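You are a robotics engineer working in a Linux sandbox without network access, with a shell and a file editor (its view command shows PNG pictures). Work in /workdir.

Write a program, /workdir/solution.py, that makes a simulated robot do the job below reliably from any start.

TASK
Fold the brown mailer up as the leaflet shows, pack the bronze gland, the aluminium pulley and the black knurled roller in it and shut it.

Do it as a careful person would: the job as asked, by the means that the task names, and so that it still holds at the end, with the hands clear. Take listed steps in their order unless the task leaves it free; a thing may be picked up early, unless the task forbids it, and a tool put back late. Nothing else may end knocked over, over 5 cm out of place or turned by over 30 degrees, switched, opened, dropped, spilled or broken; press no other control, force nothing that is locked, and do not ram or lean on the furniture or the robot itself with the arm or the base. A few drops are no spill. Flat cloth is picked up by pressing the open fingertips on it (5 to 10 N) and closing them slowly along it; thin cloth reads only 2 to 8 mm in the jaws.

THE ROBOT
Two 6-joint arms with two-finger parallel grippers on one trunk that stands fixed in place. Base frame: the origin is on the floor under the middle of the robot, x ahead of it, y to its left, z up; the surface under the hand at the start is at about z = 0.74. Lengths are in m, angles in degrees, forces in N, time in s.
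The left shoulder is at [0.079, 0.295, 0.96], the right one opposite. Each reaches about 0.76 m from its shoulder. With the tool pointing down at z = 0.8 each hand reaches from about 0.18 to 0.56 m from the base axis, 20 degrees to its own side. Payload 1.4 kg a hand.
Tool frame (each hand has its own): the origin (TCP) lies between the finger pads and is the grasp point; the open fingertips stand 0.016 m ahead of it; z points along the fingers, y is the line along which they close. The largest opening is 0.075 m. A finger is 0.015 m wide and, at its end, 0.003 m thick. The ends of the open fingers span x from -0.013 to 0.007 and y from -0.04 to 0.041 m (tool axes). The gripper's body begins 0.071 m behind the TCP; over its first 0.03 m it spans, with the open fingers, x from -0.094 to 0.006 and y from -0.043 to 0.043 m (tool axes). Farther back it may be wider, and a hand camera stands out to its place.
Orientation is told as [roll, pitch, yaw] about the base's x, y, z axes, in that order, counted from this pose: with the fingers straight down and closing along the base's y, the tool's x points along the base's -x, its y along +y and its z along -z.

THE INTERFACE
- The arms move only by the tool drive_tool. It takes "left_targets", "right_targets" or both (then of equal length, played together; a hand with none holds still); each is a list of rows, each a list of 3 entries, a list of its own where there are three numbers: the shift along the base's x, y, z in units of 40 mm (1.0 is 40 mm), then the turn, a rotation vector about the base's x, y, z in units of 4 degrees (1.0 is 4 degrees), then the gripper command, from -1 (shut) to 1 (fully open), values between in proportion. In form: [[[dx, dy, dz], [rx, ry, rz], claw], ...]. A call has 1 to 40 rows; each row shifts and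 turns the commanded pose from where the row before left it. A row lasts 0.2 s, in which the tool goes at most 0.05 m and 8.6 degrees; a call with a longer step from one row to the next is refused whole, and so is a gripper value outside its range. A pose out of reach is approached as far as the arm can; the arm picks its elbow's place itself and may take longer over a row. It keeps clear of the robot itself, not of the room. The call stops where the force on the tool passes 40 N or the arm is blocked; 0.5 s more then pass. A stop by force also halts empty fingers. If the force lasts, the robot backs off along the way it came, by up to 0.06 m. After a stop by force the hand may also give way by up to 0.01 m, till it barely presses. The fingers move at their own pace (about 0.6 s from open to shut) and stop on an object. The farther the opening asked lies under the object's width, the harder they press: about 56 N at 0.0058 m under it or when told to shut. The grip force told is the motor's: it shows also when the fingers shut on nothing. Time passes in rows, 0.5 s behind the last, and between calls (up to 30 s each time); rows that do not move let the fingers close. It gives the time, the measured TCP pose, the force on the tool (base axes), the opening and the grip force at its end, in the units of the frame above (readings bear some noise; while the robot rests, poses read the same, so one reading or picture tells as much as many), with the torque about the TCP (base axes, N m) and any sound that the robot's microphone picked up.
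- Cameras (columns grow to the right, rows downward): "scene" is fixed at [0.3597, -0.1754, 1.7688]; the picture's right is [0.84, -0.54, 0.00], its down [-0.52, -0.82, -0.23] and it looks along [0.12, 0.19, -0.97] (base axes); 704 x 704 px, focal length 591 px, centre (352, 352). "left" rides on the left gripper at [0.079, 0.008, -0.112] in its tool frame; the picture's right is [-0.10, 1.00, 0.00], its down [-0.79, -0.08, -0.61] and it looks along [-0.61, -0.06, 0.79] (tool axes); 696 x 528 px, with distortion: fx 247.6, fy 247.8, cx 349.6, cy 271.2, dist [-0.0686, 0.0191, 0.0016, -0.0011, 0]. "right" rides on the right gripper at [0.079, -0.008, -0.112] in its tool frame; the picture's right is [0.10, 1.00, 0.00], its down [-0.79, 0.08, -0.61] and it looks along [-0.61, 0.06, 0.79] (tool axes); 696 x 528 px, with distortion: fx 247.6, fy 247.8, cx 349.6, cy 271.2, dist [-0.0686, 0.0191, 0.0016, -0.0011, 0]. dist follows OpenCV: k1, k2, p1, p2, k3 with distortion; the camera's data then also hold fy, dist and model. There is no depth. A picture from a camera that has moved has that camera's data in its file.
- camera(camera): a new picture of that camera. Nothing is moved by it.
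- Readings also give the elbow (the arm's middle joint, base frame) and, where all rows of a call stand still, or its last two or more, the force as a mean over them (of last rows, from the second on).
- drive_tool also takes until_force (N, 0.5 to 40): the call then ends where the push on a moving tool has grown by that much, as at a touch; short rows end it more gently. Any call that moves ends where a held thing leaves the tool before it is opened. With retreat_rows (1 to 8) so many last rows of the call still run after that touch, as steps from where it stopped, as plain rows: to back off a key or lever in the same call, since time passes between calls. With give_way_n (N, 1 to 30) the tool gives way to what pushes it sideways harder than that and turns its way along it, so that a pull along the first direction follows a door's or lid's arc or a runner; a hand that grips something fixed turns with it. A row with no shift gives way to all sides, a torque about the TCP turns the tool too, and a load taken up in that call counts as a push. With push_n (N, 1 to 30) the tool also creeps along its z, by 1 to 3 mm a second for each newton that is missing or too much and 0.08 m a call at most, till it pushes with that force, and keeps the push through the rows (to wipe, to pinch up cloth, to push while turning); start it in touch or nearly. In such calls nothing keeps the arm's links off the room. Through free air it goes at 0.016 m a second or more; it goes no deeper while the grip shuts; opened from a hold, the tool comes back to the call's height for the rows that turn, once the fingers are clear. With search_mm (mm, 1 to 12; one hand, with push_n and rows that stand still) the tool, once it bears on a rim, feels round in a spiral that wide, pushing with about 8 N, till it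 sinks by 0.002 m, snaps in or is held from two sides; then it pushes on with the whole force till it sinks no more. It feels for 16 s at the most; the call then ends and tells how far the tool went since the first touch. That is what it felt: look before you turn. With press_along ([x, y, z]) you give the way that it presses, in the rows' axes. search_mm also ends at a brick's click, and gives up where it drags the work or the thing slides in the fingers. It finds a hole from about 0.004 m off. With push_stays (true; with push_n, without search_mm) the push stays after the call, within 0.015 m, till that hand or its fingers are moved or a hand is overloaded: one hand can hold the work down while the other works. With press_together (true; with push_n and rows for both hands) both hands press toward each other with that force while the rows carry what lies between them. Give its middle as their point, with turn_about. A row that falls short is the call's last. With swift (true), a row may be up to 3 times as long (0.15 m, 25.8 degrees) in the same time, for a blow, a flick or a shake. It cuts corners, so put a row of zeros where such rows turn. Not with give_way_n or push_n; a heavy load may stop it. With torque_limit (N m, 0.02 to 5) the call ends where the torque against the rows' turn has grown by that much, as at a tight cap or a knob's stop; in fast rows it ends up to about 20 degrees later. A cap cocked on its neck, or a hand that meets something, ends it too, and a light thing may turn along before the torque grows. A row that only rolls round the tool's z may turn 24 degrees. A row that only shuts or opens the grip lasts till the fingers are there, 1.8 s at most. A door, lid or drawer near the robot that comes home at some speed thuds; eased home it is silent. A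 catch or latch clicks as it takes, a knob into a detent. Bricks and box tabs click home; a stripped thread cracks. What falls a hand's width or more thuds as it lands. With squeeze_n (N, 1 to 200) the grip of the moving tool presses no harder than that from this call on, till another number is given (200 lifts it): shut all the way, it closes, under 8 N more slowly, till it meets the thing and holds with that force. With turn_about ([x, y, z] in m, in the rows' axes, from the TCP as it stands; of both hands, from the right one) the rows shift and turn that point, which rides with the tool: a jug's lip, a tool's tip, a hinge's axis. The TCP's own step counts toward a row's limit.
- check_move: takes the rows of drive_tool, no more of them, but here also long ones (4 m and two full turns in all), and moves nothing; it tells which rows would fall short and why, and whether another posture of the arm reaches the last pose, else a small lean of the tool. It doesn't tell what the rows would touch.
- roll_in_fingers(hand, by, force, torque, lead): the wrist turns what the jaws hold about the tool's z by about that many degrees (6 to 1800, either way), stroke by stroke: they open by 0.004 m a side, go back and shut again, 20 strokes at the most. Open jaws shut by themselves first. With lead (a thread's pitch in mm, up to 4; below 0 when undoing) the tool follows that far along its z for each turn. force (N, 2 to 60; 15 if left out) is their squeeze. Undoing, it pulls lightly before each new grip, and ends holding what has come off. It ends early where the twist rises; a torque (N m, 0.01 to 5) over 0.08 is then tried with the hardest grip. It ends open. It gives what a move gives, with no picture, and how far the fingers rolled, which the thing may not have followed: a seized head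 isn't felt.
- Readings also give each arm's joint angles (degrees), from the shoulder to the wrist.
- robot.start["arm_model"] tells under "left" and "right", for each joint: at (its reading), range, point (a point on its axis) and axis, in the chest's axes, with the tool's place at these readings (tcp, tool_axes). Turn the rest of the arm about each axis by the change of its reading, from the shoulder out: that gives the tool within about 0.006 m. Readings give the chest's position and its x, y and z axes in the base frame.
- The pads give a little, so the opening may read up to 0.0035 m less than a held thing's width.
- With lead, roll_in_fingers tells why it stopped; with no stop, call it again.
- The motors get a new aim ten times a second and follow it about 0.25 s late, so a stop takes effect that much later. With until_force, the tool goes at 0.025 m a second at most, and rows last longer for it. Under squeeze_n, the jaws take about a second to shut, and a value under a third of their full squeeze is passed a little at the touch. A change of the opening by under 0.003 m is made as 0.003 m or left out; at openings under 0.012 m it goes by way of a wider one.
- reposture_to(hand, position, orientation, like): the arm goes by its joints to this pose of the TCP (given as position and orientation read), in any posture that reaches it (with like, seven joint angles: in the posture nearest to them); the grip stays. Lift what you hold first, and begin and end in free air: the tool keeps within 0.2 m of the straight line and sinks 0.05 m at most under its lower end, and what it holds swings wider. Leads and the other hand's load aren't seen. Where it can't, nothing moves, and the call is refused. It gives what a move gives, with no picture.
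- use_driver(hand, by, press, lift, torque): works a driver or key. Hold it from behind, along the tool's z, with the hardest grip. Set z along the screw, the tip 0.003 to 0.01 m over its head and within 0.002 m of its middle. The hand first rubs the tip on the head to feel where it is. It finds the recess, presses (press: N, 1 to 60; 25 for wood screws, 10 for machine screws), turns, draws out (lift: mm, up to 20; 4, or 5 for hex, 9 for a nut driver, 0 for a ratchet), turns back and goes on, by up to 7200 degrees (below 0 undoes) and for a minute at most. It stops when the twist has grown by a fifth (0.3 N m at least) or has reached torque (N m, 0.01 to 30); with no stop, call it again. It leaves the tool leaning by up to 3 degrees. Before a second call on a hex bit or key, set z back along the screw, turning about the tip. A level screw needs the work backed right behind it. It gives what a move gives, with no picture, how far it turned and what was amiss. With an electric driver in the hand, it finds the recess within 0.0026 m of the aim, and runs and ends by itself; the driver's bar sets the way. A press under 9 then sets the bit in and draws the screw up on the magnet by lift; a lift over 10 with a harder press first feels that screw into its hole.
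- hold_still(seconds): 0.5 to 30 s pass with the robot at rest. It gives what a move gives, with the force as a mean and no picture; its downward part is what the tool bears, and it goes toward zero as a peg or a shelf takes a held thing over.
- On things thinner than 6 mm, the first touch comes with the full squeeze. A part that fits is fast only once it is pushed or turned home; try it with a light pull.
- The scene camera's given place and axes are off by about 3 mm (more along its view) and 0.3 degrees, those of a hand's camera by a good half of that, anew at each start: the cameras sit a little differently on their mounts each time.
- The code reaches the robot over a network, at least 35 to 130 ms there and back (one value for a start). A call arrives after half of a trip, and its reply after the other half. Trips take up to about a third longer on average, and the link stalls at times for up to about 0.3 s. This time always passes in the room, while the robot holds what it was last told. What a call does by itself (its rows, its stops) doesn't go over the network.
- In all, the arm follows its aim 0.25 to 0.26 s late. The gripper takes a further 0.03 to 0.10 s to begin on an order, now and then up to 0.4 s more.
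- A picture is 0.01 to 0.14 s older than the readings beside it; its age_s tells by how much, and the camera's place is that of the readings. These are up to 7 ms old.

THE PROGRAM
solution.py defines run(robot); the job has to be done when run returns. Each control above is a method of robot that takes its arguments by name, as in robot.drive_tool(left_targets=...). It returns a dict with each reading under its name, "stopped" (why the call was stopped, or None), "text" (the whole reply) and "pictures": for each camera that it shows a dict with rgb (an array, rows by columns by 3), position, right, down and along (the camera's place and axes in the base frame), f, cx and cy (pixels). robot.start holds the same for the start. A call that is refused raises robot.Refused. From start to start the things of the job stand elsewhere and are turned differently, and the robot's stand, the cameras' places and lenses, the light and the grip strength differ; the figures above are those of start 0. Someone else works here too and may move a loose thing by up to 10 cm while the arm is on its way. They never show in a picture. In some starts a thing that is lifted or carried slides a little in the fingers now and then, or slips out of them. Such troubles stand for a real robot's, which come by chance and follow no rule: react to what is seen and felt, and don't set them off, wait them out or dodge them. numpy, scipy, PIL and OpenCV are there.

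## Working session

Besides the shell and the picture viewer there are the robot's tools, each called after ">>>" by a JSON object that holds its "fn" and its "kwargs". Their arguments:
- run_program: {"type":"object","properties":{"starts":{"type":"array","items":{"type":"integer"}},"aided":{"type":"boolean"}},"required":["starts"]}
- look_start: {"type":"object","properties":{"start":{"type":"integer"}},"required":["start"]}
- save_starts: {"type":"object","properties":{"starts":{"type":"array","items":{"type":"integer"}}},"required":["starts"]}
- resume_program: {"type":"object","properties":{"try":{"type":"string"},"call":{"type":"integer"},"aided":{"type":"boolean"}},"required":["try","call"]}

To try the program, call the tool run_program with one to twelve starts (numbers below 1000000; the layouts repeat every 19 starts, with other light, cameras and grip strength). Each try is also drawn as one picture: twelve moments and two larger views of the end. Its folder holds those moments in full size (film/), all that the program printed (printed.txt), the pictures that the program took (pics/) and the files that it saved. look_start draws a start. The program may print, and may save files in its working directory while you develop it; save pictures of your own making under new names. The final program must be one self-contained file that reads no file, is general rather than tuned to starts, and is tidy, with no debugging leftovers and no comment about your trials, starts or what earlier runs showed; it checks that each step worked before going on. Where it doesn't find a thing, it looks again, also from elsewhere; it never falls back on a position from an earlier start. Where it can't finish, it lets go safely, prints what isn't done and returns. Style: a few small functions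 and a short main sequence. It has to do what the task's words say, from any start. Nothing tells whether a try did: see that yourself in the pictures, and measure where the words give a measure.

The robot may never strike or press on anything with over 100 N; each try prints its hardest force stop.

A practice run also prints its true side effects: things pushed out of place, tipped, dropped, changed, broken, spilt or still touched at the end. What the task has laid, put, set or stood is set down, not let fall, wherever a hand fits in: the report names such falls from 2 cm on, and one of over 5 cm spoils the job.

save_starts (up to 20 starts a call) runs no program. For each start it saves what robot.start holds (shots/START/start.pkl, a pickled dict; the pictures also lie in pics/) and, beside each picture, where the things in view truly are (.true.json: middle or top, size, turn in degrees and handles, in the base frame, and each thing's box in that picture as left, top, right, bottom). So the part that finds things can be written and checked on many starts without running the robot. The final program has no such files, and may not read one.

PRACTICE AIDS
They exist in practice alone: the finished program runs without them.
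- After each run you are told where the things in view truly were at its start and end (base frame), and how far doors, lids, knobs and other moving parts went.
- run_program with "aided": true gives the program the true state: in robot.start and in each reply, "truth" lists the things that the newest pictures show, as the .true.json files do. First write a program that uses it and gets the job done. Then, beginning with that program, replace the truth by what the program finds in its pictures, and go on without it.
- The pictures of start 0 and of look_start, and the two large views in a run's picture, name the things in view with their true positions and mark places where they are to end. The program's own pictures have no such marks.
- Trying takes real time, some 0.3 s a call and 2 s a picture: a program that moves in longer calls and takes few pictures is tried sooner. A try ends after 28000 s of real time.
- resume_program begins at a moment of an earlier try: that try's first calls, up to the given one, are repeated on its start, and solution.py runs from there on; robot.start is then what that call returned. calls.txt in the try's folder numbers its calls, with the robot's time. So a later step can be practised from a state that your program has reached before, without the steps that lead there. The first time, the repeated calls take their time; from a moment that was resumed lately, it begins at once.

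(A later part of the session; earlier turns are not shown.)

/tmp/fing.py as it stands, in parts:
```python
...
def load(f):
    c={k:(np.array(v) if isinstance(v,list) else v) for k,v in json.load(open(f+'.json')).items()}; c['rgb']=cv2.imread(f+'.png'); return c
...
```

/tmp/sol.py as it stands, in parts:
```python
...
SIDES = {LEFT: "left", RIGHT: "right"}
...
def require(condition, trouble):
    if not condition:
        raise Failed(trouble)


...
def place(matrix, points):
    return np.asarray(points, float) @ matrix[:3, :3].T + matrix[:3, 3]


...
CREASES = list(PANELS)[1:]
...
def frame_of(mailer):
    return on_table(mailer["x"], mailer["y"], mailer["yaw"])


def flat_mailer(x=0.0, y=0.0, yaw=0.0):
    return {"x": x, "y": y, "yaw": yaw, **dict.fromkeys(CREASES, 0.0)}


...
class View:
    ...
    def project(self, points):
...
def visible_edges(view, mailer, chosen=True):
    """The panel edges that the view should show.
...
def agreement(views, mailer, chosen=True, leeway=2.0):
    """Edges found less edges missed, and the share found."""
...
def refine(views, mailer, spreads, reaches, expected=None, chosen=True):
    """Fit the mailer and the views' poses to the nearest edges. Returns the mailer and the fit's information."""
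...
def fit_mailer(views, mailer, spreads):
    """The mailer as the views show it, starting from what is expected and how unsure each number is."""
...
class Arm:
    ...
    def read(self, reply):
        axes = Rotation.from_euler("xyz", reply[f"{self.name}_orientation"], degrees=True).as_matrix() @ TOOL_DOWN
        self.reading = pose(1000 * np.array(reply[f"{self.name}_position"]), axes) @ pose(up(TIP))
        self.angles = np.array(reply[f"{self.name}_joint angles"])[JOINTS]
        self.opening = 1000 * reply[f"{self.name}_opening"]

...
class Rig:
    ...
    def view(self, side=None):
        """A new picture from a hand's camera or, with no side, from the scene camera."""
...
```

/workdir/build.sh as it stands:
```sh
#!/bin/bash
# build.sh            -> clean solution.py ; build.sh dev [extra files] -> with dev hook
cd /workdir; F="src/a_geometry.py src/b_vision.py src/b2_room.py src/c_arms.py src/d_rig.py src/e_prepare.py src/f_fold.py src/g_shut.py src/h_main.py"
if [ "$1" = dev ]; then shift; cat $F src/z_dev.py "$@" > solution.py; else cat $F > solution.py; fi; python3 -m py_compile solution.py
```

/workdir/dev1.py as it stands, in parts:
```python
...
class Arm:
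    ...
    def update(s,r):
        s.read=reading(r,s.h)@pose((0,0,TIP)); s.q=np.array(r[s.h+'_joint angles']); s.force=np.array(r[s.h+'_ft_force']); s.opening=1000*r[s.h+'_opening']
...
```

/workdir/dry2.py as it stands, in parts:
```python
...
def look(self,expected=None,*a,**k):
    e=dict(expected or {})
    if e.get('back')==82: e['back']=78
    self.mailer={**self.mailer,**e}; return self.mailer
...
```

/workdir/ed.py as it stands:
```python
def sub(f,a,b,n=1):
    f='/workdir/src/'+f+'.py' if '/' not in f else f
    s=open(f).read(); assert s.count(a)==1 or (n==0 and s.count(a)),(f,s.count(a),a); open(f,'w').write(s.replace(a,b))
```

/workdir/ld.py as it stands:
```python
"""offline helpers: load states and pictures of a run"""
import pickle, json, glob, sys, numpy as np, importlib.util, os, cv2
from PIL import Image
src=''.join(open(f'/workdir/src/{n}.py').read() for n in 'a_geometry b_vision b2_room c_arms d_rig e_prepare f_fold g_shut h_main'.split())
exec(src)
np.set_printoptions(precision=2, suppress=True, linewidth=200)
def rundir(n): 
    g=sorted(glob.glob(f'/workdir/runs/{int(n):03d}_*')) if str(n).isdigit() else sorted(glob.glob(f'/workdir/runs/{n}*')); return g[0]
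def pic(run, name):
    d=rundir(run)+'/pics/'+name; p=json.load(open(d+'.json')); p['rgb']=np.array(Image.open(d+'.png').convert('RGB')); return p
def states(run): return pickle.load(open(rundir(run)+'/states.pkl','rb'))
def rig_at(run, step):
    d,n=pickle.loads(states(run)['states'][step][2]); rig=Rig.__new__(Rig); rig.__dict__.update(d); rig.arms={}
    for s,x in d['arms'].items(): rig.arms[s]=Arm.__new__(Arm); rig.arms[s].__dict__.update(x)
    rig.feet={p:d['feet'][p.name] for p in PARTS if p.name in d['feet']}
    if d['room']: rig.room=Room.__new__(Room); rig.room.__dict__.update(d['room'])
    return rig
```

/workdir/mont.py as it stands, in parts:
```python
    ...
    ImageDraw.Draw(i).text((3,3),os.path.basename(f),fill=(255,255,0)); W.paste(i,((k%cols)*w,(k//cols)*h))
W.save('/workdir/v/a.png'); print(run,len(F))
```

```bash
cd /workdir && cat > lk.py <<'E'
"""offline re-look helpers: L = looks(run); views_of(run, i); show(views, mailer)"""
exec(open('/workdir/ld.py').read())
def looks(run): return states(run)['looks']
def views_of(run, i):
    st=states(run); L=st['looks'][i]; d=rundir(run)
    k=max(k for k,(n,t,_) in st['states'].items() if n<=L['n']); rig=rig_at(run,k)
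    for s,x in pickle.loads(L['arms']).items(): rig.arms[s].__dict__.update(x)
    F=sorted((int(os.path.basename(f).split('_')[0]),os.path.basename(f)[:-5]) for f in glob.glob(d+'/pics/*.json') if 'true' not in f)
    out=[]
    for side in (None,)+tuple(L['args'][1].get('sides',SIDES)):
        cam=SIDES.get(side,'scene'); c=[(abs(json.load(open(d+'/pics/'+n+'.json')).get('time',0)-L['t']),n) for j,n in F if n.endswith(cam)]
        c=[n for j,n in F if n.endswith(cam) and j<=L['n']+OFF.get(d,0)]
        p=pic(run,c[-1])
        class R:
            def camera(s,camera): return {'pictures':{camera:p}}
        rig.robot=R(); rig.swaying=False; v=rig.view(side); v.rgb=p['rgb']; v.name=c[-1]; out.append(v)
    return rig,L,out
OFF={}
def show(views,mailer,scale=3,size=200,truth=None):
    ims=[]
    for v in views:
        c=v.project(place(frame_of(mailer),[(0,0,40)]))[0]; sz=size if v.lens is not None and np.any(v.lens) else size*0.8
        e=visible_edges(v,mailer); s=520/sz
        M=np.array([[s,0,260-s*c[0]],[0,s,260-s*c[1]]]); im=cv2.warpAffine(v.rgb,M,(520,520),flags=cv2.INTER_CUBIC)
        for p,o in zip(e.pixel,e.outer): cv2.circle(im,tuple(int(x) for x in M@np.r_[p,1]),1,(0,255,0) if o else (0,255,255),-1)
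        cv2.putText(im,v.name,(3,15),0,0.5,(255,255,0)); ims.append(im)
    Image.fromarray(np.hstack(ims)).save('/workdir/v/a.png')
E
cat > /tmp/t.py <<'E'
exec(open('/workdir/lk.py').read())
Ls=looks(91); print(len(Ls),[ (l['n'],round(l['t'])) for l in Ls[-4:]])
print(json.load(open(rundir(91)+'/pics/785_scene.json')))
E
python3 /tmp/t.py; tail -15 runs/091_start4/calls.txt
```

```text
37 [(726, 774), (735, 785), (747, 798), (755, 820)]
{'position': [0.2203, -0.9168, 1.5838], 'right': [0.9729, -0.2313, 0.0], 'down': [-0.14, -0.5887, -0.7962], 'along': [0.1842, 0.7746, -0.6051], 'f': 967.1, 'cx': 352.0, 'cy': 352.0, 'age_s': 0.113}
748 801.5 s drive_tool
749 808.1 s hold_still
750 810.3 s drive_tool
751 813.2 s drive_tool
752 819.8 s hold_still
753 819.8 s camera
754 819.9 s camera
755 820.0 s camera
756 820.9 s drive_tool
757 822.1 s drive_tool
758 824.0 s drive_tool
759 824.8 s drive_tool
760 826.0 s drive_tool
761 828.0 s drive_tool
762 829.4 s drive_tool
```

```bash
cd /workdir && ls runs/091_start4/pics | grep png | wc -l; grep -c camera runs/091_start4/calls.txt; ls runs/091_start4/pics | head -8; grep -n camera runs/091_start4/calls.txt | head -5; head -3 runs/091_start4/calls.txt; ls runs/091_start4
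```

```text
284
328
143_right.json
143_right.png
144_scene.json
144_scene.png
145_left.json
145_left.png
146_right.json
146_right.png
3:3 4.0 s camera
4:4 7.0 s camera
7:7 11.1 s camera
8:8 11.3 s camera
11:11 14.8 s camera
1 2.6 s drive_tool
2 3.9 s hold_still
3 4.0 s camera
calls.txt
film
film.png
log.txt
pics
printed.txt
solution.py
states.pkl
```

```bash
cd /workdir && python3 - <<'E'
s=open('lk.py').read()
a=s.index("    F=sorted((int"); b=s.index("        p=pic(run,c[-1])")
s=s[:a]+'''    F=sorted((int(os.path.basename(f).split('_')[0]),os.path.basename(f)[:-4]) for f in glob.glob(d+'/pics/*.png') if '/000_' not in f)
    C=[int(l.split()[0]) for l in open(d+'/calls.txt') if 'camera' in l]; F=[(c,n) for c,(j,n) in zip(C[::-1],F[::-1])][::-1]
    out=[]
    for side in (None,)+tuple(L['args'][1].get('sides',SIDES)):
        cam=SIDES.get(side,'scene'); c=[n for j,n in F if n.endswith(cam) and j<=L['n']]
'''+s[b:]
open('lk.py','w').write(s)
E
cat > /tmp/t.py <<'E'
exec(open('/workdir/lk.py').read())
rig,L,V=views_of(91,-1)
m=L['mailer']; refine(V,m,{},(3,2.5)); show(V,m)
print({k:round(v) for k,v in m.items()})
for a in (80,84,86,88,90,92,94): print(a, agreement(V,{**m,'lid':a,'back':91}))
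E
python3 /tmp/t.py
```

```text
{'x': 410, 'y': -2, 'yaw': -91, 'front': 88, 'back': 93, 'lid': 84, 'flap': 89, 'left outer': 90, 'left top': 80, 'left inner': 99, 'left back ear': 90, 'left front ear': 90, 'left wing': 101, 'right outer': 90, 'right top': 80, 'right inner': 99, 'right back ear': 90, 'right front ear': 90, 'right wing': 103}
80 (np.float64(346.6192720437422), np.float64(0.8890102712482235))
84 (np.float64(384.61051557958126), np.float64(0.9366068653346107))
86 (np.float64(407.3051230937242), np.float64(0.9543666527162455))
88 (np.float64(360.9260124415159), np.float64(0.9668647994363458))
90 (np.float64(365.4286384269595), np.float64(0.9730433884253682))
92 (np.float64(365.1143803402781), np.float64(0.9752592749846658))
94 (np.float64(366.3657031580806), np.float64(0.975417772261133))
```

View /workdir/v/a.png

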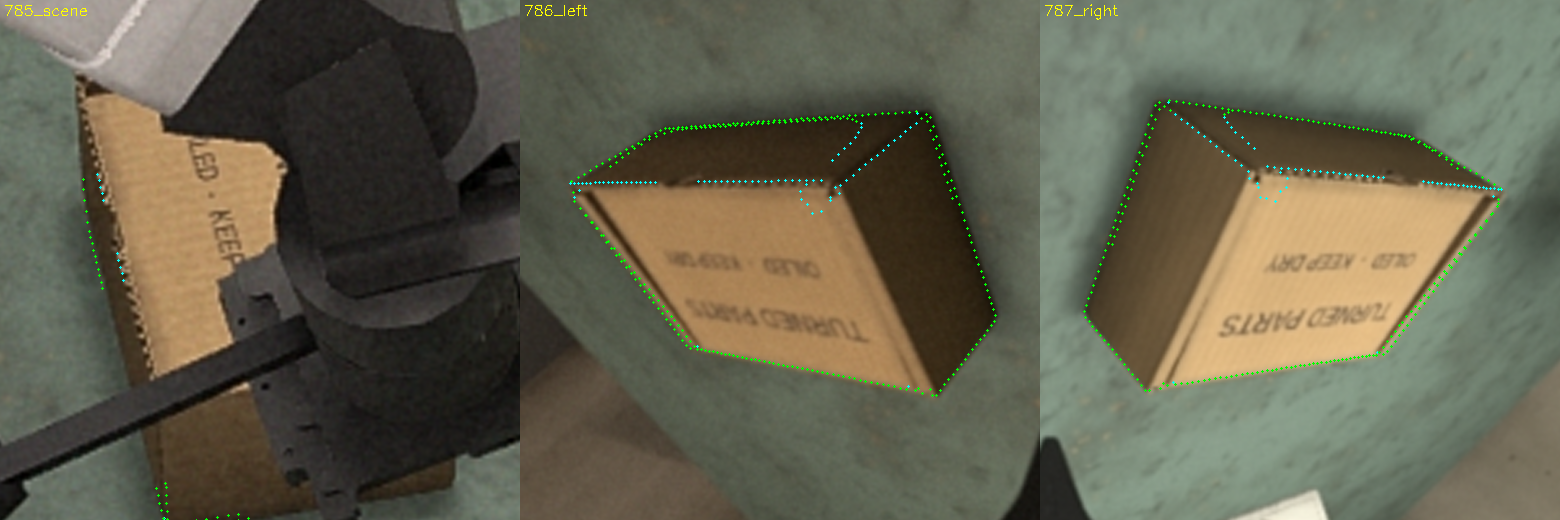

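```bash
cd /workdir && python3 - <<'E'
from ed import sub
sub('d_rig','''                self.mailer = found
                return found''','''                self.mailer, self.views = found, views
                return found''')
sub('d_rig','''        self.mailer, self.room, self.feet = flat_mailer(), None, {}''','''        self.mailer, self.views, self.room, self.feet = flat_mailer(), [], None, {}''')
sub('g_shut','''    require(rig.look({"lid": 90, "flap": 88}, 5)["lid"] > 87, "the lid does not stay shut")''','''    require(is_shut(rig), "the lid does not stay shut")


def is_shut(rig):
    """Do the pictures fit a shut lid better than one that is ajar?"""
    seen = rig.look({"lid": 91, "flap": 89}, 0.5)
    options = [{**seen, "lid": lid, "flap": flap} for lid, flap in ((91, 89), (83, 97), (72, 106), (80, 76), (55, 76))]
    rig.mailer = max(options, key=lambda option: agreement(rig.views, option)[1])
    return rig.mailer is options[0]''')
sub('z_dev',"'robot': None,","'robot': None, 'views': [],")
E
cat > /tmp/t.py <<'E'
exec(open('/workdir/lk.py').read())
rig,L,V=views_of(91,-1)
m={**L['mailer'],'lid':91,'flap':89}; m=fit_mailer(V,m,{**{n:2 for n in CREASES},'lid':.5,'flap':.5,'x':3,'y':3,'yaw':2})
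for a,f in ((91, 89), (83, 97), (72, 106), (80, 76), (55, 76)): print(a, agreement(V,{**m,'lid':a,'flap':f}))
E
python3 /tmp/t.py; echo "UNTIL, TRIES = 99, 2" > /tmp/x.py; ./build.sh dev /tmp/x.py
```

```text
91 (np.float64(374.75416661351915), np.float64(0.9768168977095827))
83 (np.float64(358.7689699053764), np.float64(0.9617068493814678))
72 (np.float64(302.78252703661565), np.float64(0.8540278183732968))
80 (np.float64(186.72696859082208), np.float64(0.7274639166798279))
55 (np.float64(202.00890349104907), np.float64(0.6982380229157531))
```

>>> {"fn": "run_program", "kwargs": {"starts": [0,1,2,3,5,6,7,8,9,10], "aided": true}}

```text
start 0: the program ran to its end; ended at 402 s after 262 calls; force stops 0; side effects: none; picture: runs/092_start0/film.png
truly, at the start (base frame, m): brown mailer middle [0.438, 0.074, 0.741], turned -60.0 degrees; bronze gland middle [0.469, 0.304, 0.748], turned 146.0 degrees; brown mailer inside top [0.442, 0.076, 0.743], turned -60.0 degrees; aluminium pulley middle [0.77, 0.261, 0.748], turned 176.0 degrees; black knurled roller middle [0.632, -0.307, 0.748], turned 83.0 degrees; brown mailer right front ear middle [0.423, -0.072, 0.741], turned to -0.0 degrees (shut 90.0, open 0.0); brown mailer left wall top middle [0.354, 0.22, 0.741], turned to 0.0 degrees (shut 90.0, open 0.0); brown mailer left inner wall middle [0.336, 0.25, 0.741], turned to 0.0 degrees (shut 90.0, open 0.0); brown mailer left outer wall middle [0.372, 0.188, 0.741], turned to -0.0 degrees (shut 90.0, open 0.0); brown mailer front wall middle [0.363, 0.031, 0.741], turned to 0.0 degrees (shut 90.0, open 0.0); brown mailer left front ear middle [0.305, 0.134, 0.741], turned to -0.0 degrees (shut 90.0, open 0.0); brown mailer left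 back ear middle [0.453, 0.22, 0.741], turned to 0.0 degrees (shut 90.0, open 0.0); brown mailer right outer wall middle [0.504, -0.04, 0.741], turned to -0.0 degrees (shut 90.0, open 0.0); brown mailer right wall top middle [0.522, -0.071, 0.741], turned to 0.0 degrees (shut 90.0, open 0.0); brown mailer right inner wall middle [0.54, -0.102, 0.741], turned to 0.0 degrees (shut 90.0, open 0.0); brown mailer left lid wing middle [0.532, 0.257, 0.741], turned to 0.0 degrees (shut 90.0, open 0.0)
truly, at the end (base frame, m): brown mailer middle [0.394, -0.004, 0.741], turned -88.0 degrees; bronze gland middle [0.373, 0.435, 0.748], turned 170.0 degrees; brown mailer inside top [0.398, -0.004, 0.743], turned -88.0 degrees; aluminium pulley middle [0.472, 0.44, 0.748], turned -162.0 degrees; black knurled roller middle [0.375, -0.439, 0.748], turned 58.0 degrees; brown mailer left lid wing middle [0.443, 0.11, 0.86], turned to -4.9 degrees (shut 90.0, open 0.0); brown mailer right lid wing middle [0.45, -0.113, 0.86], turned to 0.0 degrees (shut 90.0, open 0.0); brown mailer right inner wall middle [0.402, -0.207, 0.742], turned to 0.3 degrees (shut 90.0, open 0.0); brown mailer left inner wall middle [0.386, 0.2, 0.742], turned to 0.7 degrees (shut 90.0, open 0.0); brown mailer right wall top middle [0.401, -0.171, 0.742], turned to -0.3 degrees (shut 90.0, open 0.0); brown mailer right front ear middle [0.33, -0.125, 0.77], turned to -0.1 degrees (shut 90.0, open 0.0); brown mailer left wall top middle [0.387, 0.164, 0.742], turned to 0.7 degrees (shut 90.0, open 0.0); brown mailer right outer wall middle [0.399, -0.135, 0.742], turned to 0.0 degrees (shut 90.0, open 0.0); brown mailer left front ear middle [0.321, 0.112, 0.77], turned to -0.1 degrees (shut 90.0, open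 0.0); brown mailer left back ear middle [0.457, 0.113, 0.773], turned to -36.8 degrees (shut 90.0, open 0.0); brown mailer left outer wall middle [0.388, 0.128, 0.741], turned to 0.0 degrees (shut 90.0, open 0.0)
truly, parts that move: brown mailer right front ear turns from 90 (shut) to 0 (open) degrees: -0 at the start, -0.1 to -0 on the way, -0.1 at the end; brown mailer left wall top turns from 90 (shut) to 0 (open) degrees: 0 at the start, 0 to 0.7 on the way, 0.7 at the end; brown mailer left inner wall turns from 90 (shut) to 0 (open) degrees: 0 at the start, 0 to 0.7 on the way, 0.7 at the end; brown mailer left outer wall turns from 90 (shut) to 0 (open) degrees: -0 at the start, -0 to 0.1 on the way, 0 at the end; brown mailer front wall turns from 90 (shut) to 0 (open) degrees: 0 at the start, 0 to 134 on the way, 63 at the end; brown mailer left front ear turns from 90 (shut) to 0 (open) degrees: -0 at the start, -0.1 to -0 on the way, -0.1 at the end; brown mailer left back ear turns from 90 (shut) to 0 (open) degrees: 0 at the start, -70.3 to 0 on the way, -36.8 at the end; brown mailer right outer wall turns from 90 (shut) to 0 (open) degrees: -0 at the start, -0 to 0.3 on the way, 0 at the end
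t364 11 fold the left ears: the fingers missed the front wall
t390 11 fold the left ears: the fingers missed the front wall
GAVE UP
t 402

start 1: the program ran to its end; ended at 854 s after 603 calls; force stops 1, the hardest at 40 N; side effects: none; picture: runs/092_start1/film.png
truly, at the start (base frame, m): brown mailer middle [0.4, -0.045, 0.741], turned -100.0 degrees; bronze gland middle [0.366, 0.366, 0.748], turned -113.0 degrees; brown mailer inside top [0.404, -0.046, 0.743], turned -100.0 degrees; aluminium pulley middle [0.541, 0.176, 0.748], turned -103.0 degrees; black knurled roller middle [0.541, -0.247, 0.748], turned -36.0 degrees; brown mailer right front ear middle [0.296, -0.148, 0.741], turned to -0.0 degrees (shut 90.0, open 0.0); brown mailer right outer wall middle [0.378, -0.175, 0.741], turned to -0.0 degrees (shut 90.0, open 0.0); brown mailer left front ear middle [0.335, 0.086, 0.741], turned to -0.0 degrees (shut 90.0, open 0.0); brown mailer front wall middle [0.315, -0.031, 0.741], turned to 0.0 degrees (shut 90.0, open 0.0); brown mailer right wall top middle [0.372, -0.211, 0.741], turned to 0.0 degrees (shut 90.0, open 0.0); brown mailer right inner wall middle [0.367, -0.246, 0.741], turned to 0.0 degrees (shut 90.0, open 0.0); brown mailer left inner wall middle [0.434, 0.155, 0.741], turned to 0.0 degrees (shut 90.0, open 0.0); brown mailer left wall top middle [0.428, 0.12, 0.741], turned to 0.0 degrees (shut 90.0, open 0.0); brown mailer left outer wall middle [0.422, 0.084, 0.741], turned to -0.0 degrees (shut 90.0, open 0.0); brown mailer right back ear middle [0.465, -0.177, 0.741], turned to 0.0 degrees (shut 90.0, open 0.0); brown mailer back wall middle [0.486, -0.06, 0.741], turned to -0.0 degrees (shut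 90.0, open 0.0)
truly, at the end (base frame, m): brown mailer middle [0.409, -0.006, 0.741], turned -90.0 degrees; brown mailer right wall top middle [0.408, -0.101, 0.808], turned to 89.2 degrees (shut 90.0, open 0.0); brown mailer left wall top middle [0.409, 0.089, 0.808], turned to 79.7 degrees (shut 90.0, open 0.0); brown mailer right outer wall middle [0.408, -0.105, 0.775], turned to 89.6 degrees (shut 90.0, open 0.0); brown mailer left outer wall middle [0.409, 0.092, 0.775], turned to 89.7 degrees (shut 90.0, open 0.0); brown mailer right inner wall middle [0.408, -0.098, 0.775], turned to 90.2 degrees (shut 90.0, open 0.0); brown mailer left inner wall middle [0.409, 0.085, 0.776], turned to 99.6 degrees (shut 90.0, open 0.0); brown mailer right lid wing middle [0.41, -0.088, 0.781], turned to 103.3 degrees (shut 90.0, open 0.0); brown mailer lid middle [0.409, -0.006, 0.805], turned to 91.4 degrees (shut 90.0, open 0.0); brown mailer front wall middle [0.354, -0.006, 0.774], turned to 89.2 degrees (shut 90.0, open 0.0); brown mailer tuck flap middle [0.357, -0.006, 0.773], turned to 88.2 degrees (shut 90.0, open 0.0); brown mailer back wall middle [0.462, -0.006, 0.775], turned to 91.1 degrees (shut 90.0, open 0.0)
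truly, parts that move: brown mailer right front ear turns from 90 (shut) to 0 (open) degrees: -0 at the start, -7.9 to 162 on the way, 89.5 at the end; brown mailer right outer wall turns from 90 (shut) to 0 (open) degrees: -0 at the start, -0 to 90.6 on the way, 89.6 at the end; brown mailer left front ear turns from 90 (shut) to 0 (open) degrees: -0 at the start, -7.9 to 165.3 on the way, 89.6 at the end; brown mailer front wall turns from 90 (shut) to 0 (open) degrees: 0 at the start, 0 to 138.8 on the way, 89.2 at the end; brown mailer right wall top turns from 90 (shut) to 0 (open) degrees: 0 at the start, -0.3 to 98.7 on the way, 89.2 at the end; brown mailer right inner wall turns from 90 (shut) to 0 (open) degrees: 0 at the start, 0 to 109.3 on the way, 90.2 at the end; brown mailer left inner wall turns from 90 (shut) to 0 (open) degrees: 0 at the start, 0 to 111.1 on the way, 99.6 at the end; brown mailer left wall top turns from 90 (shut) to 0 (open) degrees: 0 at the start, 0 to 98.8 on the way, 79.7 at the end
t623 15 pack the bronze gland: stopped in row 9 (left hand): the force on the tool passed its limit at 40 N (the readings
ALL DONE
t 854

start 2: the program ran to its end; ended at 883 s after 642 calls; force stops 1, the hardest at 40 N; side effects: none; picture: runs/092_start2/film.png
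truly, at the start (base frame, m): brown mailer middle [0.456, 0.145, 0.741], turned -171.0 degrees; bronze gland middle [0.443, 0.372, 0.748], turned 109.0 degrees; brown mailer inside top [0.456, 0.141, 0.743], turned -171.0 degrees; aluminium pulley middle [0.562, 0.32, 0.748], turned 95.0 degrees; black knurled roller middle [0.416, -0.26, 0.748], turned 106.0 degrees; brown mailer right back ear middle [0.352, 0.042, 0.741], turned to 0.0 degrees (shut 90.0, open 0.0); brown mailer right lid wing middle [0.373, -0.043, 0.741], turned to 0.0 degrees (shut 90.0, open 0.0); brown mailer right inner wall middle [0.255, 0.113, 0.741], turned to -0.0 degrees (shut 90.0, open 0.0); brown mailer right wall top middle [0.29, 0.119, 0.741], turned to -0.0 degrees (shut 90.0, open 0.0); brown mailer right front ear middle [0.325, 0.211, 0.741], turned to -0.0 degrees (shut 90.0, open 0.0); brown mailer right outer wall middle [0.326, 0.124, 0.741], turned to -0.0 degrees (shut 90.0, open 0.0); brown mailer front wall middle [0.442, 0.231, 0.741], turned to 0.0 degrees (shut 90.0, open 0.0); brown mailer back wall middle [0.47, 0.059, 0.741], turned to -0.0 degrees (shut 90.0, open 0.0); brown mailer lid middle [0.483, -0.025, 0.741], turned to -0.0 degrees (shut 90.0, open 0.0); brown mailer tuck flap middle [0.496, -0.106, 0.741], turned to -0.0 degrees (shut 90.0, open 0.0); brown mailer left front ear middle [0.559, 0.249, 0.741], turned to -0.0 degrees (shut 90.0, open 0.0)
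truly, at the end (base frame, m): brown mailer middle [0.397, -0.004, 0.741], turned -92.0 degrees; brown mailer right wall top middle [0.395, -0.099, 0.808], turned to 89.8 degrees (shut 90.0, open 0.0); brown mailer left wall top middle [0.4, 0.092, 0.808], turned to 80.0 degrees (shut 90.0, open 0.0); brown mailer right outer wall middle [0.394, -0.102, 0.775], turned to 89.6 degrees (shut 90.0, open 0.0); brown mailer left outer wall middle [0.4, 0.095, 0.775], turned to 89.7 degrees (shut 90.0, open 0.0); brown mailer right inner wall middle [0.395, -0.095, 0.775], turned to 89.6 degrees (shut 90.0, open 0.0); brown mailer left inner wall middle [0.4, 0.088, 0.776], turned to 99.2 degrees (shut 90.0, open 0.0); brown mailer right lid wing middle [0.396, -0.085, 0.781], turned to 103.3 degrees (shut 90.0, open 0.0); brown mailer lid middle [0.398, -0.004, 0.805], turned to 91.4 degrees (shut 90.0, open 0.0); brown mailer front wall middle [0.343, -0.002, 0.774], turned to 89.2 degrees (shut 90.0, open 0.0); brown mailer tuck flap middle [0.346, -0.002, 0.773], turned to 88.2 degrees (shut 90.0, open 0.0); brown mailer back wall middle [0.451, -0.005, 0.775], turned to 91.1 degrees (shut 90.0, open 0.0)
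truly, parts that move: brown mailer right back ear turns from 90 (shut) to 0 (open) degrees: 0 at the start, -46.5 to 166.5 on the way, 89.5 at the end; brown mailer right lid wing turns from 90 (shut) to 0 (open) degrees: 0 at the start, -1.4 to 172 on the way, 103.3 at the end; brown mailer right inner wall turns from 90 (shut) to 0 (open) degrees: -0 at the start, -0.1 to 110.3 on the way, 89.6 at the end; brown mailer right wall top turns from 90 (shut) to 0 (open) degrees: -0 at the start, -0.3 to 96.4 on the way, 89.8 at the end; brown mailer right front ear turns from 90 (shut) to 0 (open) degrees: -0 at the start, -7.6 to 165.3 on the way, 89.5 at the end; brown mailer right outer wall turns from 90 (shut) to 0 (open) degrees: -0 at the start, -0 to 90.9 on the way, 89.6 at the end; brown mailer front wall turns from 90 (shut) to 0 (open) degrees: 0 at the start, 0 to 138.7 on the way, 89.2 at the end; brown mailer back wall turns from 90 (shut) to 0 (open) degrees: -0 at the start, -0 to 153 on the way, 91.1 at the end
t657 15 pack the bronze gland: stopped in row 9 (left hand): the force on the tool passed its limit at 40 N (the readings
ALL DONE
t 883

start 3: the program ran to its end; ended at 401 s after 275 calls; force stops 0; side effects: none; picture: runs/092_start3/film.png
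truly, at the start (base frame, m): brown mailer middle [0.432, -0.168, 0.741], turned -40.0 degrees; bronze gland middle [0.375, 0.171, 0.748], turned -133.0 degrees; brown mailer inside top [0.435, -0.165, 0.743], turned -40.0 degrees; aluminium pulley middle [0.547, 0.244, 0.748], turned 97.0 degrees; black knurled roller middle [0.476, -0.385, 0.748], turned 9.0 degrees; brown mailer left inner wall middle [0.276, -0.038, 0.741], turned to 0.0 degrees (shut 90.0, open 0.0); brown mailer left back ear middle [0.396, -0.026, 0.741], turned to 0.0 degrees (shut 90.0, open 0.0); brown mailer left lid wing middle [0.457, 0.036, 0.741], turned to 0.0 degrees (shut 90.0, open 0.0); brown mailer front wall middle [0.377, -0.235, 0.741], turned to 0.0 degrees (shut 90.0, open 0.0); brown mailer left front ear middle [0.286, -0.158, 0.741], turned to -0.0 degrees (shut 90.0, open 0.0); brown mailer left wall top middle [0.303, -0.061, 0.741], turned to 0.0 degrees (shut 90.0, open 0.0); brown mailer left outer wall middle [0.331, -0.084, 0.741], turned to -0.0 degrees (shut 90.0, open 0.0); brown mailer right front ear middle [0.469, -0.31, 0.741], turned to -0.0 degrees (shut 90.0, open 0.0); brown mailer back wall middle [0.488, -0.101, 0.741], turned to -0.0 degrees (shut 90.0, open 0.0); brown mailer right outer wall middle [0.533, -0.252, 0.741], turned to -0.0 degrees (shut 90.0, open 0.0); brown mailer lid middle [0.543, -0.036, 0.741], turned to -0.0 degrees (shut 90.0, open 0.0)
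truly, at the end (base frame, m): brown mailer middle [0.38, -0.001, 0.741], turned -89.0 degrees; bronze gland middle [0.363, 0.437, 0.748], turned -87.0 degrees; brown mailer inside top [0.384, -0.001, 0.743], turned -89.0 degrees; aluminium pulley middle [0.456, 0.44, 0.748], turned 120.0 degrees; black knurled roller middle [0.357, -0.443, 0.748], turned -3.0 degrees; brown mailer left lid wing middle [0.429, 0.111, 0.86], turned to 0.0 degrees (shut 90.0, open 0.0); brown mailer right lid wing middle [0.432, -0.112, 0.86], turned to 0.0 degrees (shut 90.0, open 0.0); brown mailer right inner wall middle [0.383, -0.205, 0.742], turned to 0.2 degrees (shut 90.0, open 0.0); brown mailer left inner wall middle [0.378, 0.202, 0.742], turned to 0.0 degrees (shut 90.0, open 0.0); brown mailer right wall top middle [0.382, -0.169, 0.742], turned to -0.3 degrees (shut 90.0, open 0.0); brown mailer left wall top middle [0.378, 0.166, 0.742], turned to 0.0 degrees (shut 90.0, open 0.0); brown mailer right front ear middle [0.313, -0.121, 0.77], turned to -0.6 degrees (shut 90.0, open 0.0); brown mailer left front ear middle [0.31, 0.117, 0.77], turned to -0.6 degrees (shut 90.0, open 0.0); brown mailer right outer wall middle [0.382, -0.133, 0.742], turned to 0.0 degrees (shut 90.0, open 0.0); brown mailer left outer wall middle [0.378, 0.13, 0.741], turned to -0.0 degrees (shut 90.0, open 0.0); brown mailer left back ear middle [0.447, 0.113, 0.774], turned to -40.0 degrees (shut 90.0, open 0.0)
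truly, parts that move: brown mailer left inner wall turns from 90 (shut) to 0 (open) degrees: 0 at the start, 0 to 0 on the way, 0 at the end; brown mailer left back ear turns from 90 (shut) to 0 (open) degrees: 0 at the start, -72.6 to 0 on the way, -40 at the end; brown mailer left lid wing turns from 90 (shut) to 0 (open) degrees: 0 at the start, 0 to 1.4 on the way, 0 at the end; brown mailer front wall turns from 90 (shut) to 0 (open) degrees: 0 at the start, 0 to 134.5 on the way, 63.2 at the end; brown mailer left front ear turns from 90 (shut) to 0 (open) degrees: -0 at the start, -0.6 to -0 on the way, -0.6 at the end; brown mailer left wall top turns from 90 (shut) to 0 (open) degrees: 0 at the start, 0 to 0 on the way, 0 at the end; brown mailer left outer wall turns from 90 (shut) to 0 (open) degrees: -0 at the start, -0 to 0.1 on the way, -0 at the end; brown mailer right front ear turns from 90 (shut) to 0 (open) degrees: -0 at the start, -0.6 to -0 on the way, -0.6 at the end
t365 11 fold the left ears: the fingers missed the front wall
t390 11 fold the left ears: the fingers missed the front wall
GAVE UP
t 401

start 5: the program ran to its end; ended at 821 s after 567 calls; force stops 0; side effects: none; picture: runs/092_start5/film.png
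truly, at the start (base frame, m): brown mailer middle [0.394, 0.085, 0.741], turned -47.0 degrees; bronze gland middle [0.487, 0.342, 0.748], turned -77.0 degrees; brown mailer inside top [0.397, 0.087, 0.743], turned -47.0 degrees; aluminium pulley middle [0.339, 0.38, 0.748], turned 89.0 degrees; black knurled roller middle [0.581, -0.125, 0.748], turned 164.0 degrees; brown mailer front wall middle [0.331, 0.025, 0.741], turned to 0.0 degrees (shut 90.0, open 0.0); brown mailer left back ear middle [0.375, 0.23, 0.741], turned to 0.0 degrees (shut 90.0, open 0.0); brown mailer left lid wing middle [0.443, 0.284, 0.741], turned to 0.0 degrees (shut 90.0, open 0.0); brown mailer left inner wall middle [0.254, 0.233, 0.741], turned to 0.0 degrees (shut 90.0, open 0.0); brown mailer right front ear middle [0.413, -0.061, 0.741], turned to -0.0 degrees (shut 90.0, open 0.0); brown mailer left wall top middle [0.279, 0.207, 0.741], turned to 0.0 degrees (shut 90.0, open 0.0); brown mailer left outer wall middle [0.304, 0.18, 0.741], turned to -0.0 degrees (shut 90.0, open 0.0); brown mailer left front ear middle [0.25, 0.112, 0.741], turned to -0.0 degrees (shut 90.0, open 0.0); brown mailer right outer wall middle [0.484, -0.011, 0.741], turned to -0.0 degrees (shut 90.0, open 0.0); brown mailer lid middle [0.52, 0.203, 0.741], turned to -0.0 degrees (shut 90.0, open 0.0); brown mailer back wall middle [0.458, 0.144, 0.741], turned to -0.0 degrees (shut 90.0, open 0.0)
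truly, at the end (base frame, m): brown mailer middle [0.422, 0.008, 0.741], turned -90.0 degrees; bronze gland middle [0.444, 0.045, 0.751], turned -84.0 degrees; brown mailer inside top [0.426, 0.008, 0.743], turned -90.0 degrees; aluminium pulley middle [0.449, -0.035, 0.751], turned 70.0 degrees; black knurled roller middle [0.42, 0.013, 0.756], turned 154.0 degrees; brown mailer left lid wing middle [0.434, 0.089, 0.847], turned to 103.4 degrees (shut 90.0, open 0.0); brown mailer left wall top middle [0.422, 0.103, 0.808], turned to 80.1 degrees (shut 90.0, open 0.0); brown mailer right lid wing middle [0.434, -0.073, 0.847], turned to 103.5 degrees (shut 90.0, open 0.0); brown mailer right wall top middle [0.422, -0.087, 0.808], turned to 89.0 degrees (shut 90.0, open 0.0); brown mailer left outer wall middle [0.422, 0.106, 0.775], turned to 89.7 degrees (shut 90.0, open 0.0); brown mailer left inner wall middle [0.422, 0.099, 0.776], turned to 99.2 degrees (shut 90.0, open 0.0); brown mailer right outer wall middle [0.422, -0.091, 0.775], turned to 89.6 degrees (shut 90.0, open 0.0); brown mailer right inner wall middle [0.422, -0.084, 0.775], turned to 90.4 degrees (shut 90.0, open 0.0); brown mailer tuck flap middle [0.407, 0.008, 0.901], turned to 74.7 degrees (shut 90.0, open 0.0); brown mailer lid middle [0.456, 0.008, 0.856], turned to 21.2 degrees (shut 90.0, open 0.0); brown mailer front wall middle [0.367, 0.008, 0.774], turned to 89.5 degrees (shut 90.0, open 0.0)
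truly, parts that move: brown mailer front wall turns from 90 (shut) to 0 (open) degrees: 0 at the start, 0 to 136.9 on the way, 89.5 at the end; brown mailer left back ear turns from 90 (shut) to 0 (open) degrees: 0 at the start, -69 to 170.9 on the way, 89.6 at the end; brown mailer left lid wing turns from 90 (shut) to 0 (open) degrees: 0 at the start, -5.7 to 172 on the way, 103.4 at the end; brown mailer left inner wall turns from 90 (shut) to 0 (open) degrees: 0 at the start, 0 to 111 on the way, 99.2 at the end; brown mailer right front ear turns from 90 (shut) to 0 (open) degrees: -0 at the start, -4.2 to 167.7 on the way, 89.5 at the end; brown mailer left wall top turns from 90 (shut) to 0 (open) degrees: 0 at the start, 0 to 98.8 on the way, 80.1 at the end; brown mailer left outer wall turns from 90 (shut) to 0 (open) degrees: -0 at the start, -0 to 90.4 on the way, 89.7 at the end; brown mailer left front ear turns from 90 (shut) to 0 (open) degrees: -0 at the start, -4.2 to 165.6 on the way, 89.5 at the end
t788 18 fold the flap and the wings: a wing does not stay folded
t810 18 fold the flap and the wings: the fingers missed the lid
GAVE UP
t 821

start 6: the program ran to its end; ended at 348 s after 257 calls; force stops 0; side effects: none; picture: runs/092_start6/film.png
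truly, at the start (base frame, m): brown mailer middle [0.525, 0.049, 0.741], turned 106.0 degrees; bronze gland middle [0.621, 0.323, 0.748], turned -28.0 degrees; brown mailer inside top [0.521, 0.048, 0.743], turned 106.0 degrees; aluminium pulley middle [0.325, 0.308, 0.748], turned -28.0 degrees; black knurled roller middle [0.372, -0.167, 0.748], turned 91.0 degrees; brown mailer right back ear middle [0.409, 0.139, 0.741], turned to 0.0 degrees (shut 90.0, open 0.0); brown mailer right lid wing middle [0.328, 0.108, 0.741], turned to 0.0 degrees (shut 90.0, open 0.0); brown mailer tuck flap middle [0.281, -0.022, 0.741], turned to -0.0 degrees (shut 90.0, open 0.0); brown mailer right inner wall middle [0.468, 0.245, 0.741], turned to 0.0 degrees (shut 90.0, open 0.0); brown mailer right wall top middle [0.478, 0.21, 0.741], turned to 0.0 degrees (shut 90.0, open 0.0); brown mailer right outer wall middle [0.488, 0.175, 0.741], turned to -0.0 degrees (shut 90.0, open 0.0); brown mailer lid middle [0.359, 0.001, 0.741], turned to -0.0 degrees (shut 90.0, open 0.0); brown mailer left lid wing middle [0.39, -0.106, 0.741], turned to 0.0 degrees (shut 90.0, open 0.0); brown mailer back wall middle [0.441, 0.025, 0.741], turned to -0.0 degrees (shut 90.0, open 0.0); brown mailer right front ear middle [0.574, 0.187, 0.741], turned to -0.0 degrees (shut 90.0, open 0.0); brown mailer left back ear middle [0.476, -0.089, 0.741], turned to 0.0 degrees (shut 90.0, open 0.0)
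truly, at the end (base frame, m): brown mailer middle [0.396, -0.057, 0.741], turned -164.0 degrees; bronze gland middle [0.371, 0.439, 0.748], turned -5.0 degrees; brown mailer inside top [0.397, -0.061, 0.743], turned -164.0 degrees; aluminium pulley middle [0.458, 0.436, 0.748], turned -11.0 degrees; black knurled roller middle [0.369, -0.442, 0.748], turned 43.0 degrees; brown mailer front wall middle [0.373, 0.026, 0.742], turned to 0.0 degrees (shut 90.0, open 0.0); brown mailer right front ear middle [0.259, -0.007, 0.742], turned to 0.1 degrees (shut 90.0, open 0.0); brown mailer back wall middle [0.417, -0.13, 0.767], turned to 49.8 degrees (shut 90.0, open 0.0); brown mailer right outer wall middle [0.27, -0.092, 0.741], turned to -0.0 degrees (shut 90.0, open 0.0); brown mailer lid middle [0.431, -0.182, 0.832], turned to 0.7 degrees (shut 90.0, open 0.0); brown mailer right lid wing middle [0.324, -0.212, 0.832], turned to 0.0 degrees (shut 90.0, open 0.0); brown mailer right back ear middle [0.302, -0.161, 0.766], turned to 0.0 degrees (shut 90.0, open 0.0); brown mailer left front ear middle [0.488, 0.057, 0.742], turned to 0.0 degrees (shut 90.0, open 0.0); brown mailer right wall top middle [0.235, -0.102, 0.742], turned to 0.3 degrees (shut 90.0, open 0.0); brown mailer tuck flap middle [0.443, -0.225, 0.9], turned to 18.2 degrees (shut 90.0, open 0.0); brown mailer left outer wall middle [0.523, -0.022, 0.742], turned to 0.0 degrees (shut 90.0, open 0.0)
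truly, parts that move: brown mailer right back ear turns from 90 (shut) to 0 (open) degrees: 0 at the start, 0 to 0 on the way, 0 at the end; brown mailer right lid wing turns from 90 (shut) to 0 (open) degrees: 0 at the start, 0 to 0.1 on the way, 0 at the end; brown mailer tuck flap turns from 90 (shut) to 0 (open) degrees: -0 at the start, -0 to 51.6 on the way, 18.2 at the end; brown mailer right inner wall turns from 90 (shut) to 0 (open) degrees: 0 at the start, 0 to 0 on the way, 0 at the end; brown mailer right wall top turns from 90 (shut) to 0 (open) degrees: 0 at the start, 0 to 0.3 on the way, 0.3 at the end; brown mailer right outer wall turns from 90 (shut) to 0 (open) degrees: -0 at the start, -0 to -0 on the way, -0 at the end; brown mailer lid turns from 90 (shut) to 0 (open) degrees: -0 at the start, -0 to 6.6 on the way, 0.7 at the end; brown mailer left lid wing turns from 90 (shut) to 0 (open) degrees: 0 at the start, 0 to 0 on the way, 0 at the end
t320 9 turn the mailer back: the fingers missed the front wall
t340 9 turn the mailer back: the fingers missed the front wall
GAVE UP
t 348

start 7: the program ran to its end; ended at 801 s after 562 calls; force stops 1, the hardest at 40 N; side effects: none; picture: runs/092_start7/film.png
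truly, at the start (base frame, m): brown mailer middle [0.269, -0.01, 0.741], turned -84.0 degrees; bronze gland middle [0.514, 0.248, 0.748], turned -40.0 degrees; brown mailer inside top [0.273, -0.01, 0.743], turned -84.0 degrees; aluminium pulley middle [0.586, 0.149, 0.748], turned -85.0 degrees; black knurled roller middle [0.381, -0.418, 0.748], turned -176.0 degrees; brown mailer right inner wall middle [0.289, -0.213, 0.741], turned to 0.0 degrees (shut 90.0, open 0.0); brown mailer right wall top middle [0.285, -0.177, 0.741], turned to 0.0 degrees (shut 90.0, open 0.0); brown mailer right back ear middle [0.366, -0.12, 0.741], turned to 0.0 degrees (shut 90.0, open 0.0); brown mailer right outer wall middle [0.282, -0.141, 0.741], turned to -0.0 degrees (shut 90.0, open 0.0); brown mailer right lid wing middle [0.451, -0.104, 0.741], turned to 0.0 degrees (shut 90.0, open 0.0); brown mailer right front ear middle [0.195, -0.137, 0.741], turned to -0.0 degrees (shut 90.0, open 0.0); brown mailer back wall middle [0.356, -0.001, 0.741], turned to -0.0 degrees (shut 90.0, open 0.0); brown mailer lid middle [0.441, 0.007, 0.741], turned to -0.0 degrees (shut 90.0, open 0.0); brown mailer front wall middle [0.183, -0.018, 0.741], turned to -0.0 degrees (shut 90.0, open 0.0); brown mailer tuck flap middle [0.522, 0.015, 0.741], turned to -0.0 degrees (shut 90.0, open 0.0); brown mailer left back ear middle [0.342, 0.117, 0.741], turned to 0.0 degrees (shut 90.0, open 0.0)
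truly, at the end (base frame, m): brown mailer middle [0.461, -0.093, 0.741], turned -169.0 degrees; bronze gland middle [0.522, -0.078, 0.751], turned -117.0 degrees; brown mailer inside top [0.462, -0.097, 0.743], turned -169.0 degrees; aluminium pulley middle [0.435, -0.072, 0.751], turned -171.0 degrees; black knurled roller middle [0.478, -0.058, 0.751], turned 120.0 degrees; brown mailer right lid wing middle [0.366, -0.185, 0.857], turned to -16.1 degrees (shut 90.0, open 0.0); brown mailer tuck flap middle [0.476, -0.176, 0.938], turned to 0.3 degrees (shut 90.0, open 0.0); brown mailer lid middle [0.473, -0.158, 0.859], turned to -11.8 degrees (shut 90.0, open 0.0); brown mailer right wall top middle [0.367, -0.11, 0.808], turned to 88.9 degrees (shut 90.0, open 0.0); brown mailer right back ear middle [0.373, -0.14, 0.773], turned to 89.5 degrees (shut 90.0, open 0.0); brown mailer right outer wall middle [0.364, -0.111, 0.775], turned to 89.6 degrees (shut 90.0, open 0.0); brown mailer right inner wall middle [0.371, -0.11, 0.775], turned to 90.5 degrees (shut 90.0, open 0.0); brown mailer back wall middle [0.471, -0.146, 0.775], turned to 89.1 degrees (shut 90.0, open 0.0); brown mailer right front ear middle [0.362, -0.08, 0.773], turned to 89.5 degrees (shut 90.0, open 0.0); brown mailer left lid wing middle [0.583, -0.138, 0.858], turned to -1.2 degrees (shut 90.0, open 0.0); brown mailer front wall middle [0.451, -0.039, 0.774], turned to 89.3 degrees (shut 90.0, open 0.0)
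truly, parts that move: brown mailer right inner wall turns from 90 (shut) to 0 (open) degrees: 0 at the start, 0 to 110.7 on the way, 90.5 at the end; brown mailer right wall top turns from 90 (shut) to 0 (open) degrees: 0 at the start, -0.4 to 98.8 on the way, 88.9 at the end; brown mailer right back ear turns from 90 (shut) to 0 (open) degrees: 0 at the start, -47 to 167.1 on the way, 89.5 at the end; brown mailer right outer wall turns from 90 (shut) to 0 (open) degrees: -0 at the start, -0 to 90.6 on the way, 89.6 at the end; brown mailer right lid wing turns from 90 (shut) to 0 (open) degrees: 0 at the start, -38.9 to 0 on the way, -16.1 at the end; brown mailer right front ear turns from 90 (shut) to 0 (open) degrees: -0 at the start, -2.3 to 162.1 on the way, 89.5 at the end; brown mailer back wall turns from 90 (shut) to 0 (open) degrees: -0 at the start, -0 to 153.1 on the way, 89.1 at the end; brown mailer lid turns from 90 (shut) to 0 (open) degrees: -0 at the start, -24 to 6.8 on the way, -11.8 at the end
t291 10 fold the back wall: stopped in row 3 (left hand): the force on the tool passed its limit at 40 N (the readings
t740 17 pack the black knurled roller: the black knurled roller is not in the mailer
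t789 17 pack the black knurled roller: the mailer does not look as it should
GAVE UP
t 801

start 8: the program ran to its end; ended at 375 s after 253 calls; force stops 0; side effects: none; picture: runs/092_start8/film.png
truly, at the start (base frame, m): brown mailer middle [0.358, -0.08, 0.741], turned -30.0 degrees; bronze gland middle [0.319, 0.351, 0.748], turned -176.0 degrees; brown mailer inside top [0.36, -0.076, 0.743], turned -30.0 degrees; aluminium pulley middle [0.505, 0.363, 0.748], turned -73.0 degrees; black knurled roller middle [0.428, -0.306, 0.748], turned 133.0 degrees; brown mailer left lid wing middle [0.348, 0.125, 0.741], turned to 0.0 degrees (shut 90.0, open 0.0); brown mailer left outer wall middle [0.244, -0.014, 0.741], turned to -0.0 degrees (shut 90.0, open 0.0); brown mailer left back ear middle [0.298, 0.054, 0.741], turned to 0.0 degrees (shut 90.0, open 0.0); brown mailer left front ear middle [0.212, -0.094, 0.741], turned to -0.0 degrees (shut 90.0, open 0.0); brown mailer left wall top middle [0.213, 0.004, 0.741], turned to -0.0 degrees (shut 90.0, open 0.0); brown mailer left inner wall middle [0.182, 0.022, 0.741], turned to -0.0 degrees (shut 90.0, open 0.0); brown mailer front wall middle [0.315, -0.155, 0.741], turned to 0.0 degrees (shut 90.0, open 0.0); brown mailer back wall middle [0.402, -0.004, 0.741], turned to -0.0 degrees (shut 90.0, open 0.0); brown mailer lid middle [0.444, 0.07, 0.741], turned to -0.0 degrees (shut 90.0, open 0.0); brown mailer tuck flap middle [0.485, 0.141, 0.741], turned to -0.0 degrees (shut 90.0, open 0.0); brown mailer right front ear middle [0.418, -0.213, 0.741], turned to -0.0 degrees (shut 90.0, open 0.0)
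truly, at the end (base frame, m): brown mailer middle [0.376, -0.004, 0.741], turned -90.0 degrees; bronze gland middle [0.367, 0.438, 0.748], turned -163.0 degrees; brown mailer inside top [0.38, -0.004, 0.743], turned -90.0 degrees; aluminium pulley middle [0.455, 0.437, 0.748], turned -63.0 degrees; black knurled roller middle [0.361, -0.438, 0.748], turned 110.0 degrees; brown mailer right lid wing middle [0.426, -0.116, 0.86], turned to 0.0 degrees (shut 90.0, open 0.0); brown mailer left lid wing middle [0.428, 0.107, 0.86], turned to 0.0 degrees (shut 90.0, open 0.0); brown mailer right inner wall middle [0.375, -0.208, 0.742], turned to 0.3 degrees (shut 90.0, open 0.0); brown mailer left inner wall middle [0.377, 0.199, 0.742], turned to 0.3 degrees (shut 90.0, open 0.0); brown mailer right wall top middle [0.375, -0.172, 0.742], turned to -0.3 degrees (shut 90.0, open 0.0); brown mailer left wall top middle [0.377, 0.164, 0.742], turned to 0.4 degrees (shut 90.0, open 0.0); brown mailer right front ear middle [0.307, -0.123, 0.77], turned to -1.3 degrees (shut 90.0, open 0.0); brown mailer right back ear middle [0.442, -0.119, 0.773], turned to -36.2 degrees (shut 90.0, open 0.0); brown mailer right outer wall middle [0.375, -0.136, 0.742], turned to 0.0 degrees (shut 90.0, open 0.0); brown mailer left front ear middle [0.308, 0.115, 0.77], turned to -1.3 degrees (shut 90.0, open 0.0); brown mailer left back ear middle [0.444, 0.11, 0.773], turned to -36.2 degrees (shut 90.0, open 0.0)
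truly, parts that move: brown mailer left lid wing turns from 90 (shut) to 0 (open) degrees: 0 at the start, 0 to 0.5 on the way, 0 at the end; brown mailer left outer wall turns from 90 (shut) to 0 (open) degrees: -0 at the start, -0 to 0.2 on the way, 0 at the end; brown mailer left back ear turns from 90 (shut) to 0 (open) degrees: 0 at the start, -69 to 0 on the way, -36.2 at the end; brown mailer left front ear turns from 90 (shut) to 0 (open) degrees: -0 at the start, -1.8 to 0.1 on the way, -1.3 at the end; brown mailer left wall top turns from 90 (shut) to 0 (open) degrees: -0 at the start, -0 to 0.4 on the way, 0.4 at the end; brown mailer left inner wall turns from 90 (shut) to 0 (open) degrees: -0 at the start, -0 to 0.3 on the way, 0.3 at the end; brown mailer front wall turns from 90 (shut) to 0 (open) degrees: 0 at the start, 0 to 135.3 on the way, 63.7 at the end; brown mailer back wall turns from 90 (shut) to 0 (open) degrees: -0 at the start, -0 to 159.6 on the way, 91.5 at the end
t337 11 fold the left ears: the fingers missed the front wall
t363 11 fold the left ears: the fingers missed the front wall
GAVE UP
t 375

start 9: the program ran to its end; ended at 777 s after 563 calls; force stops 0; side effects: none; picture: runs/092_start9/film.png
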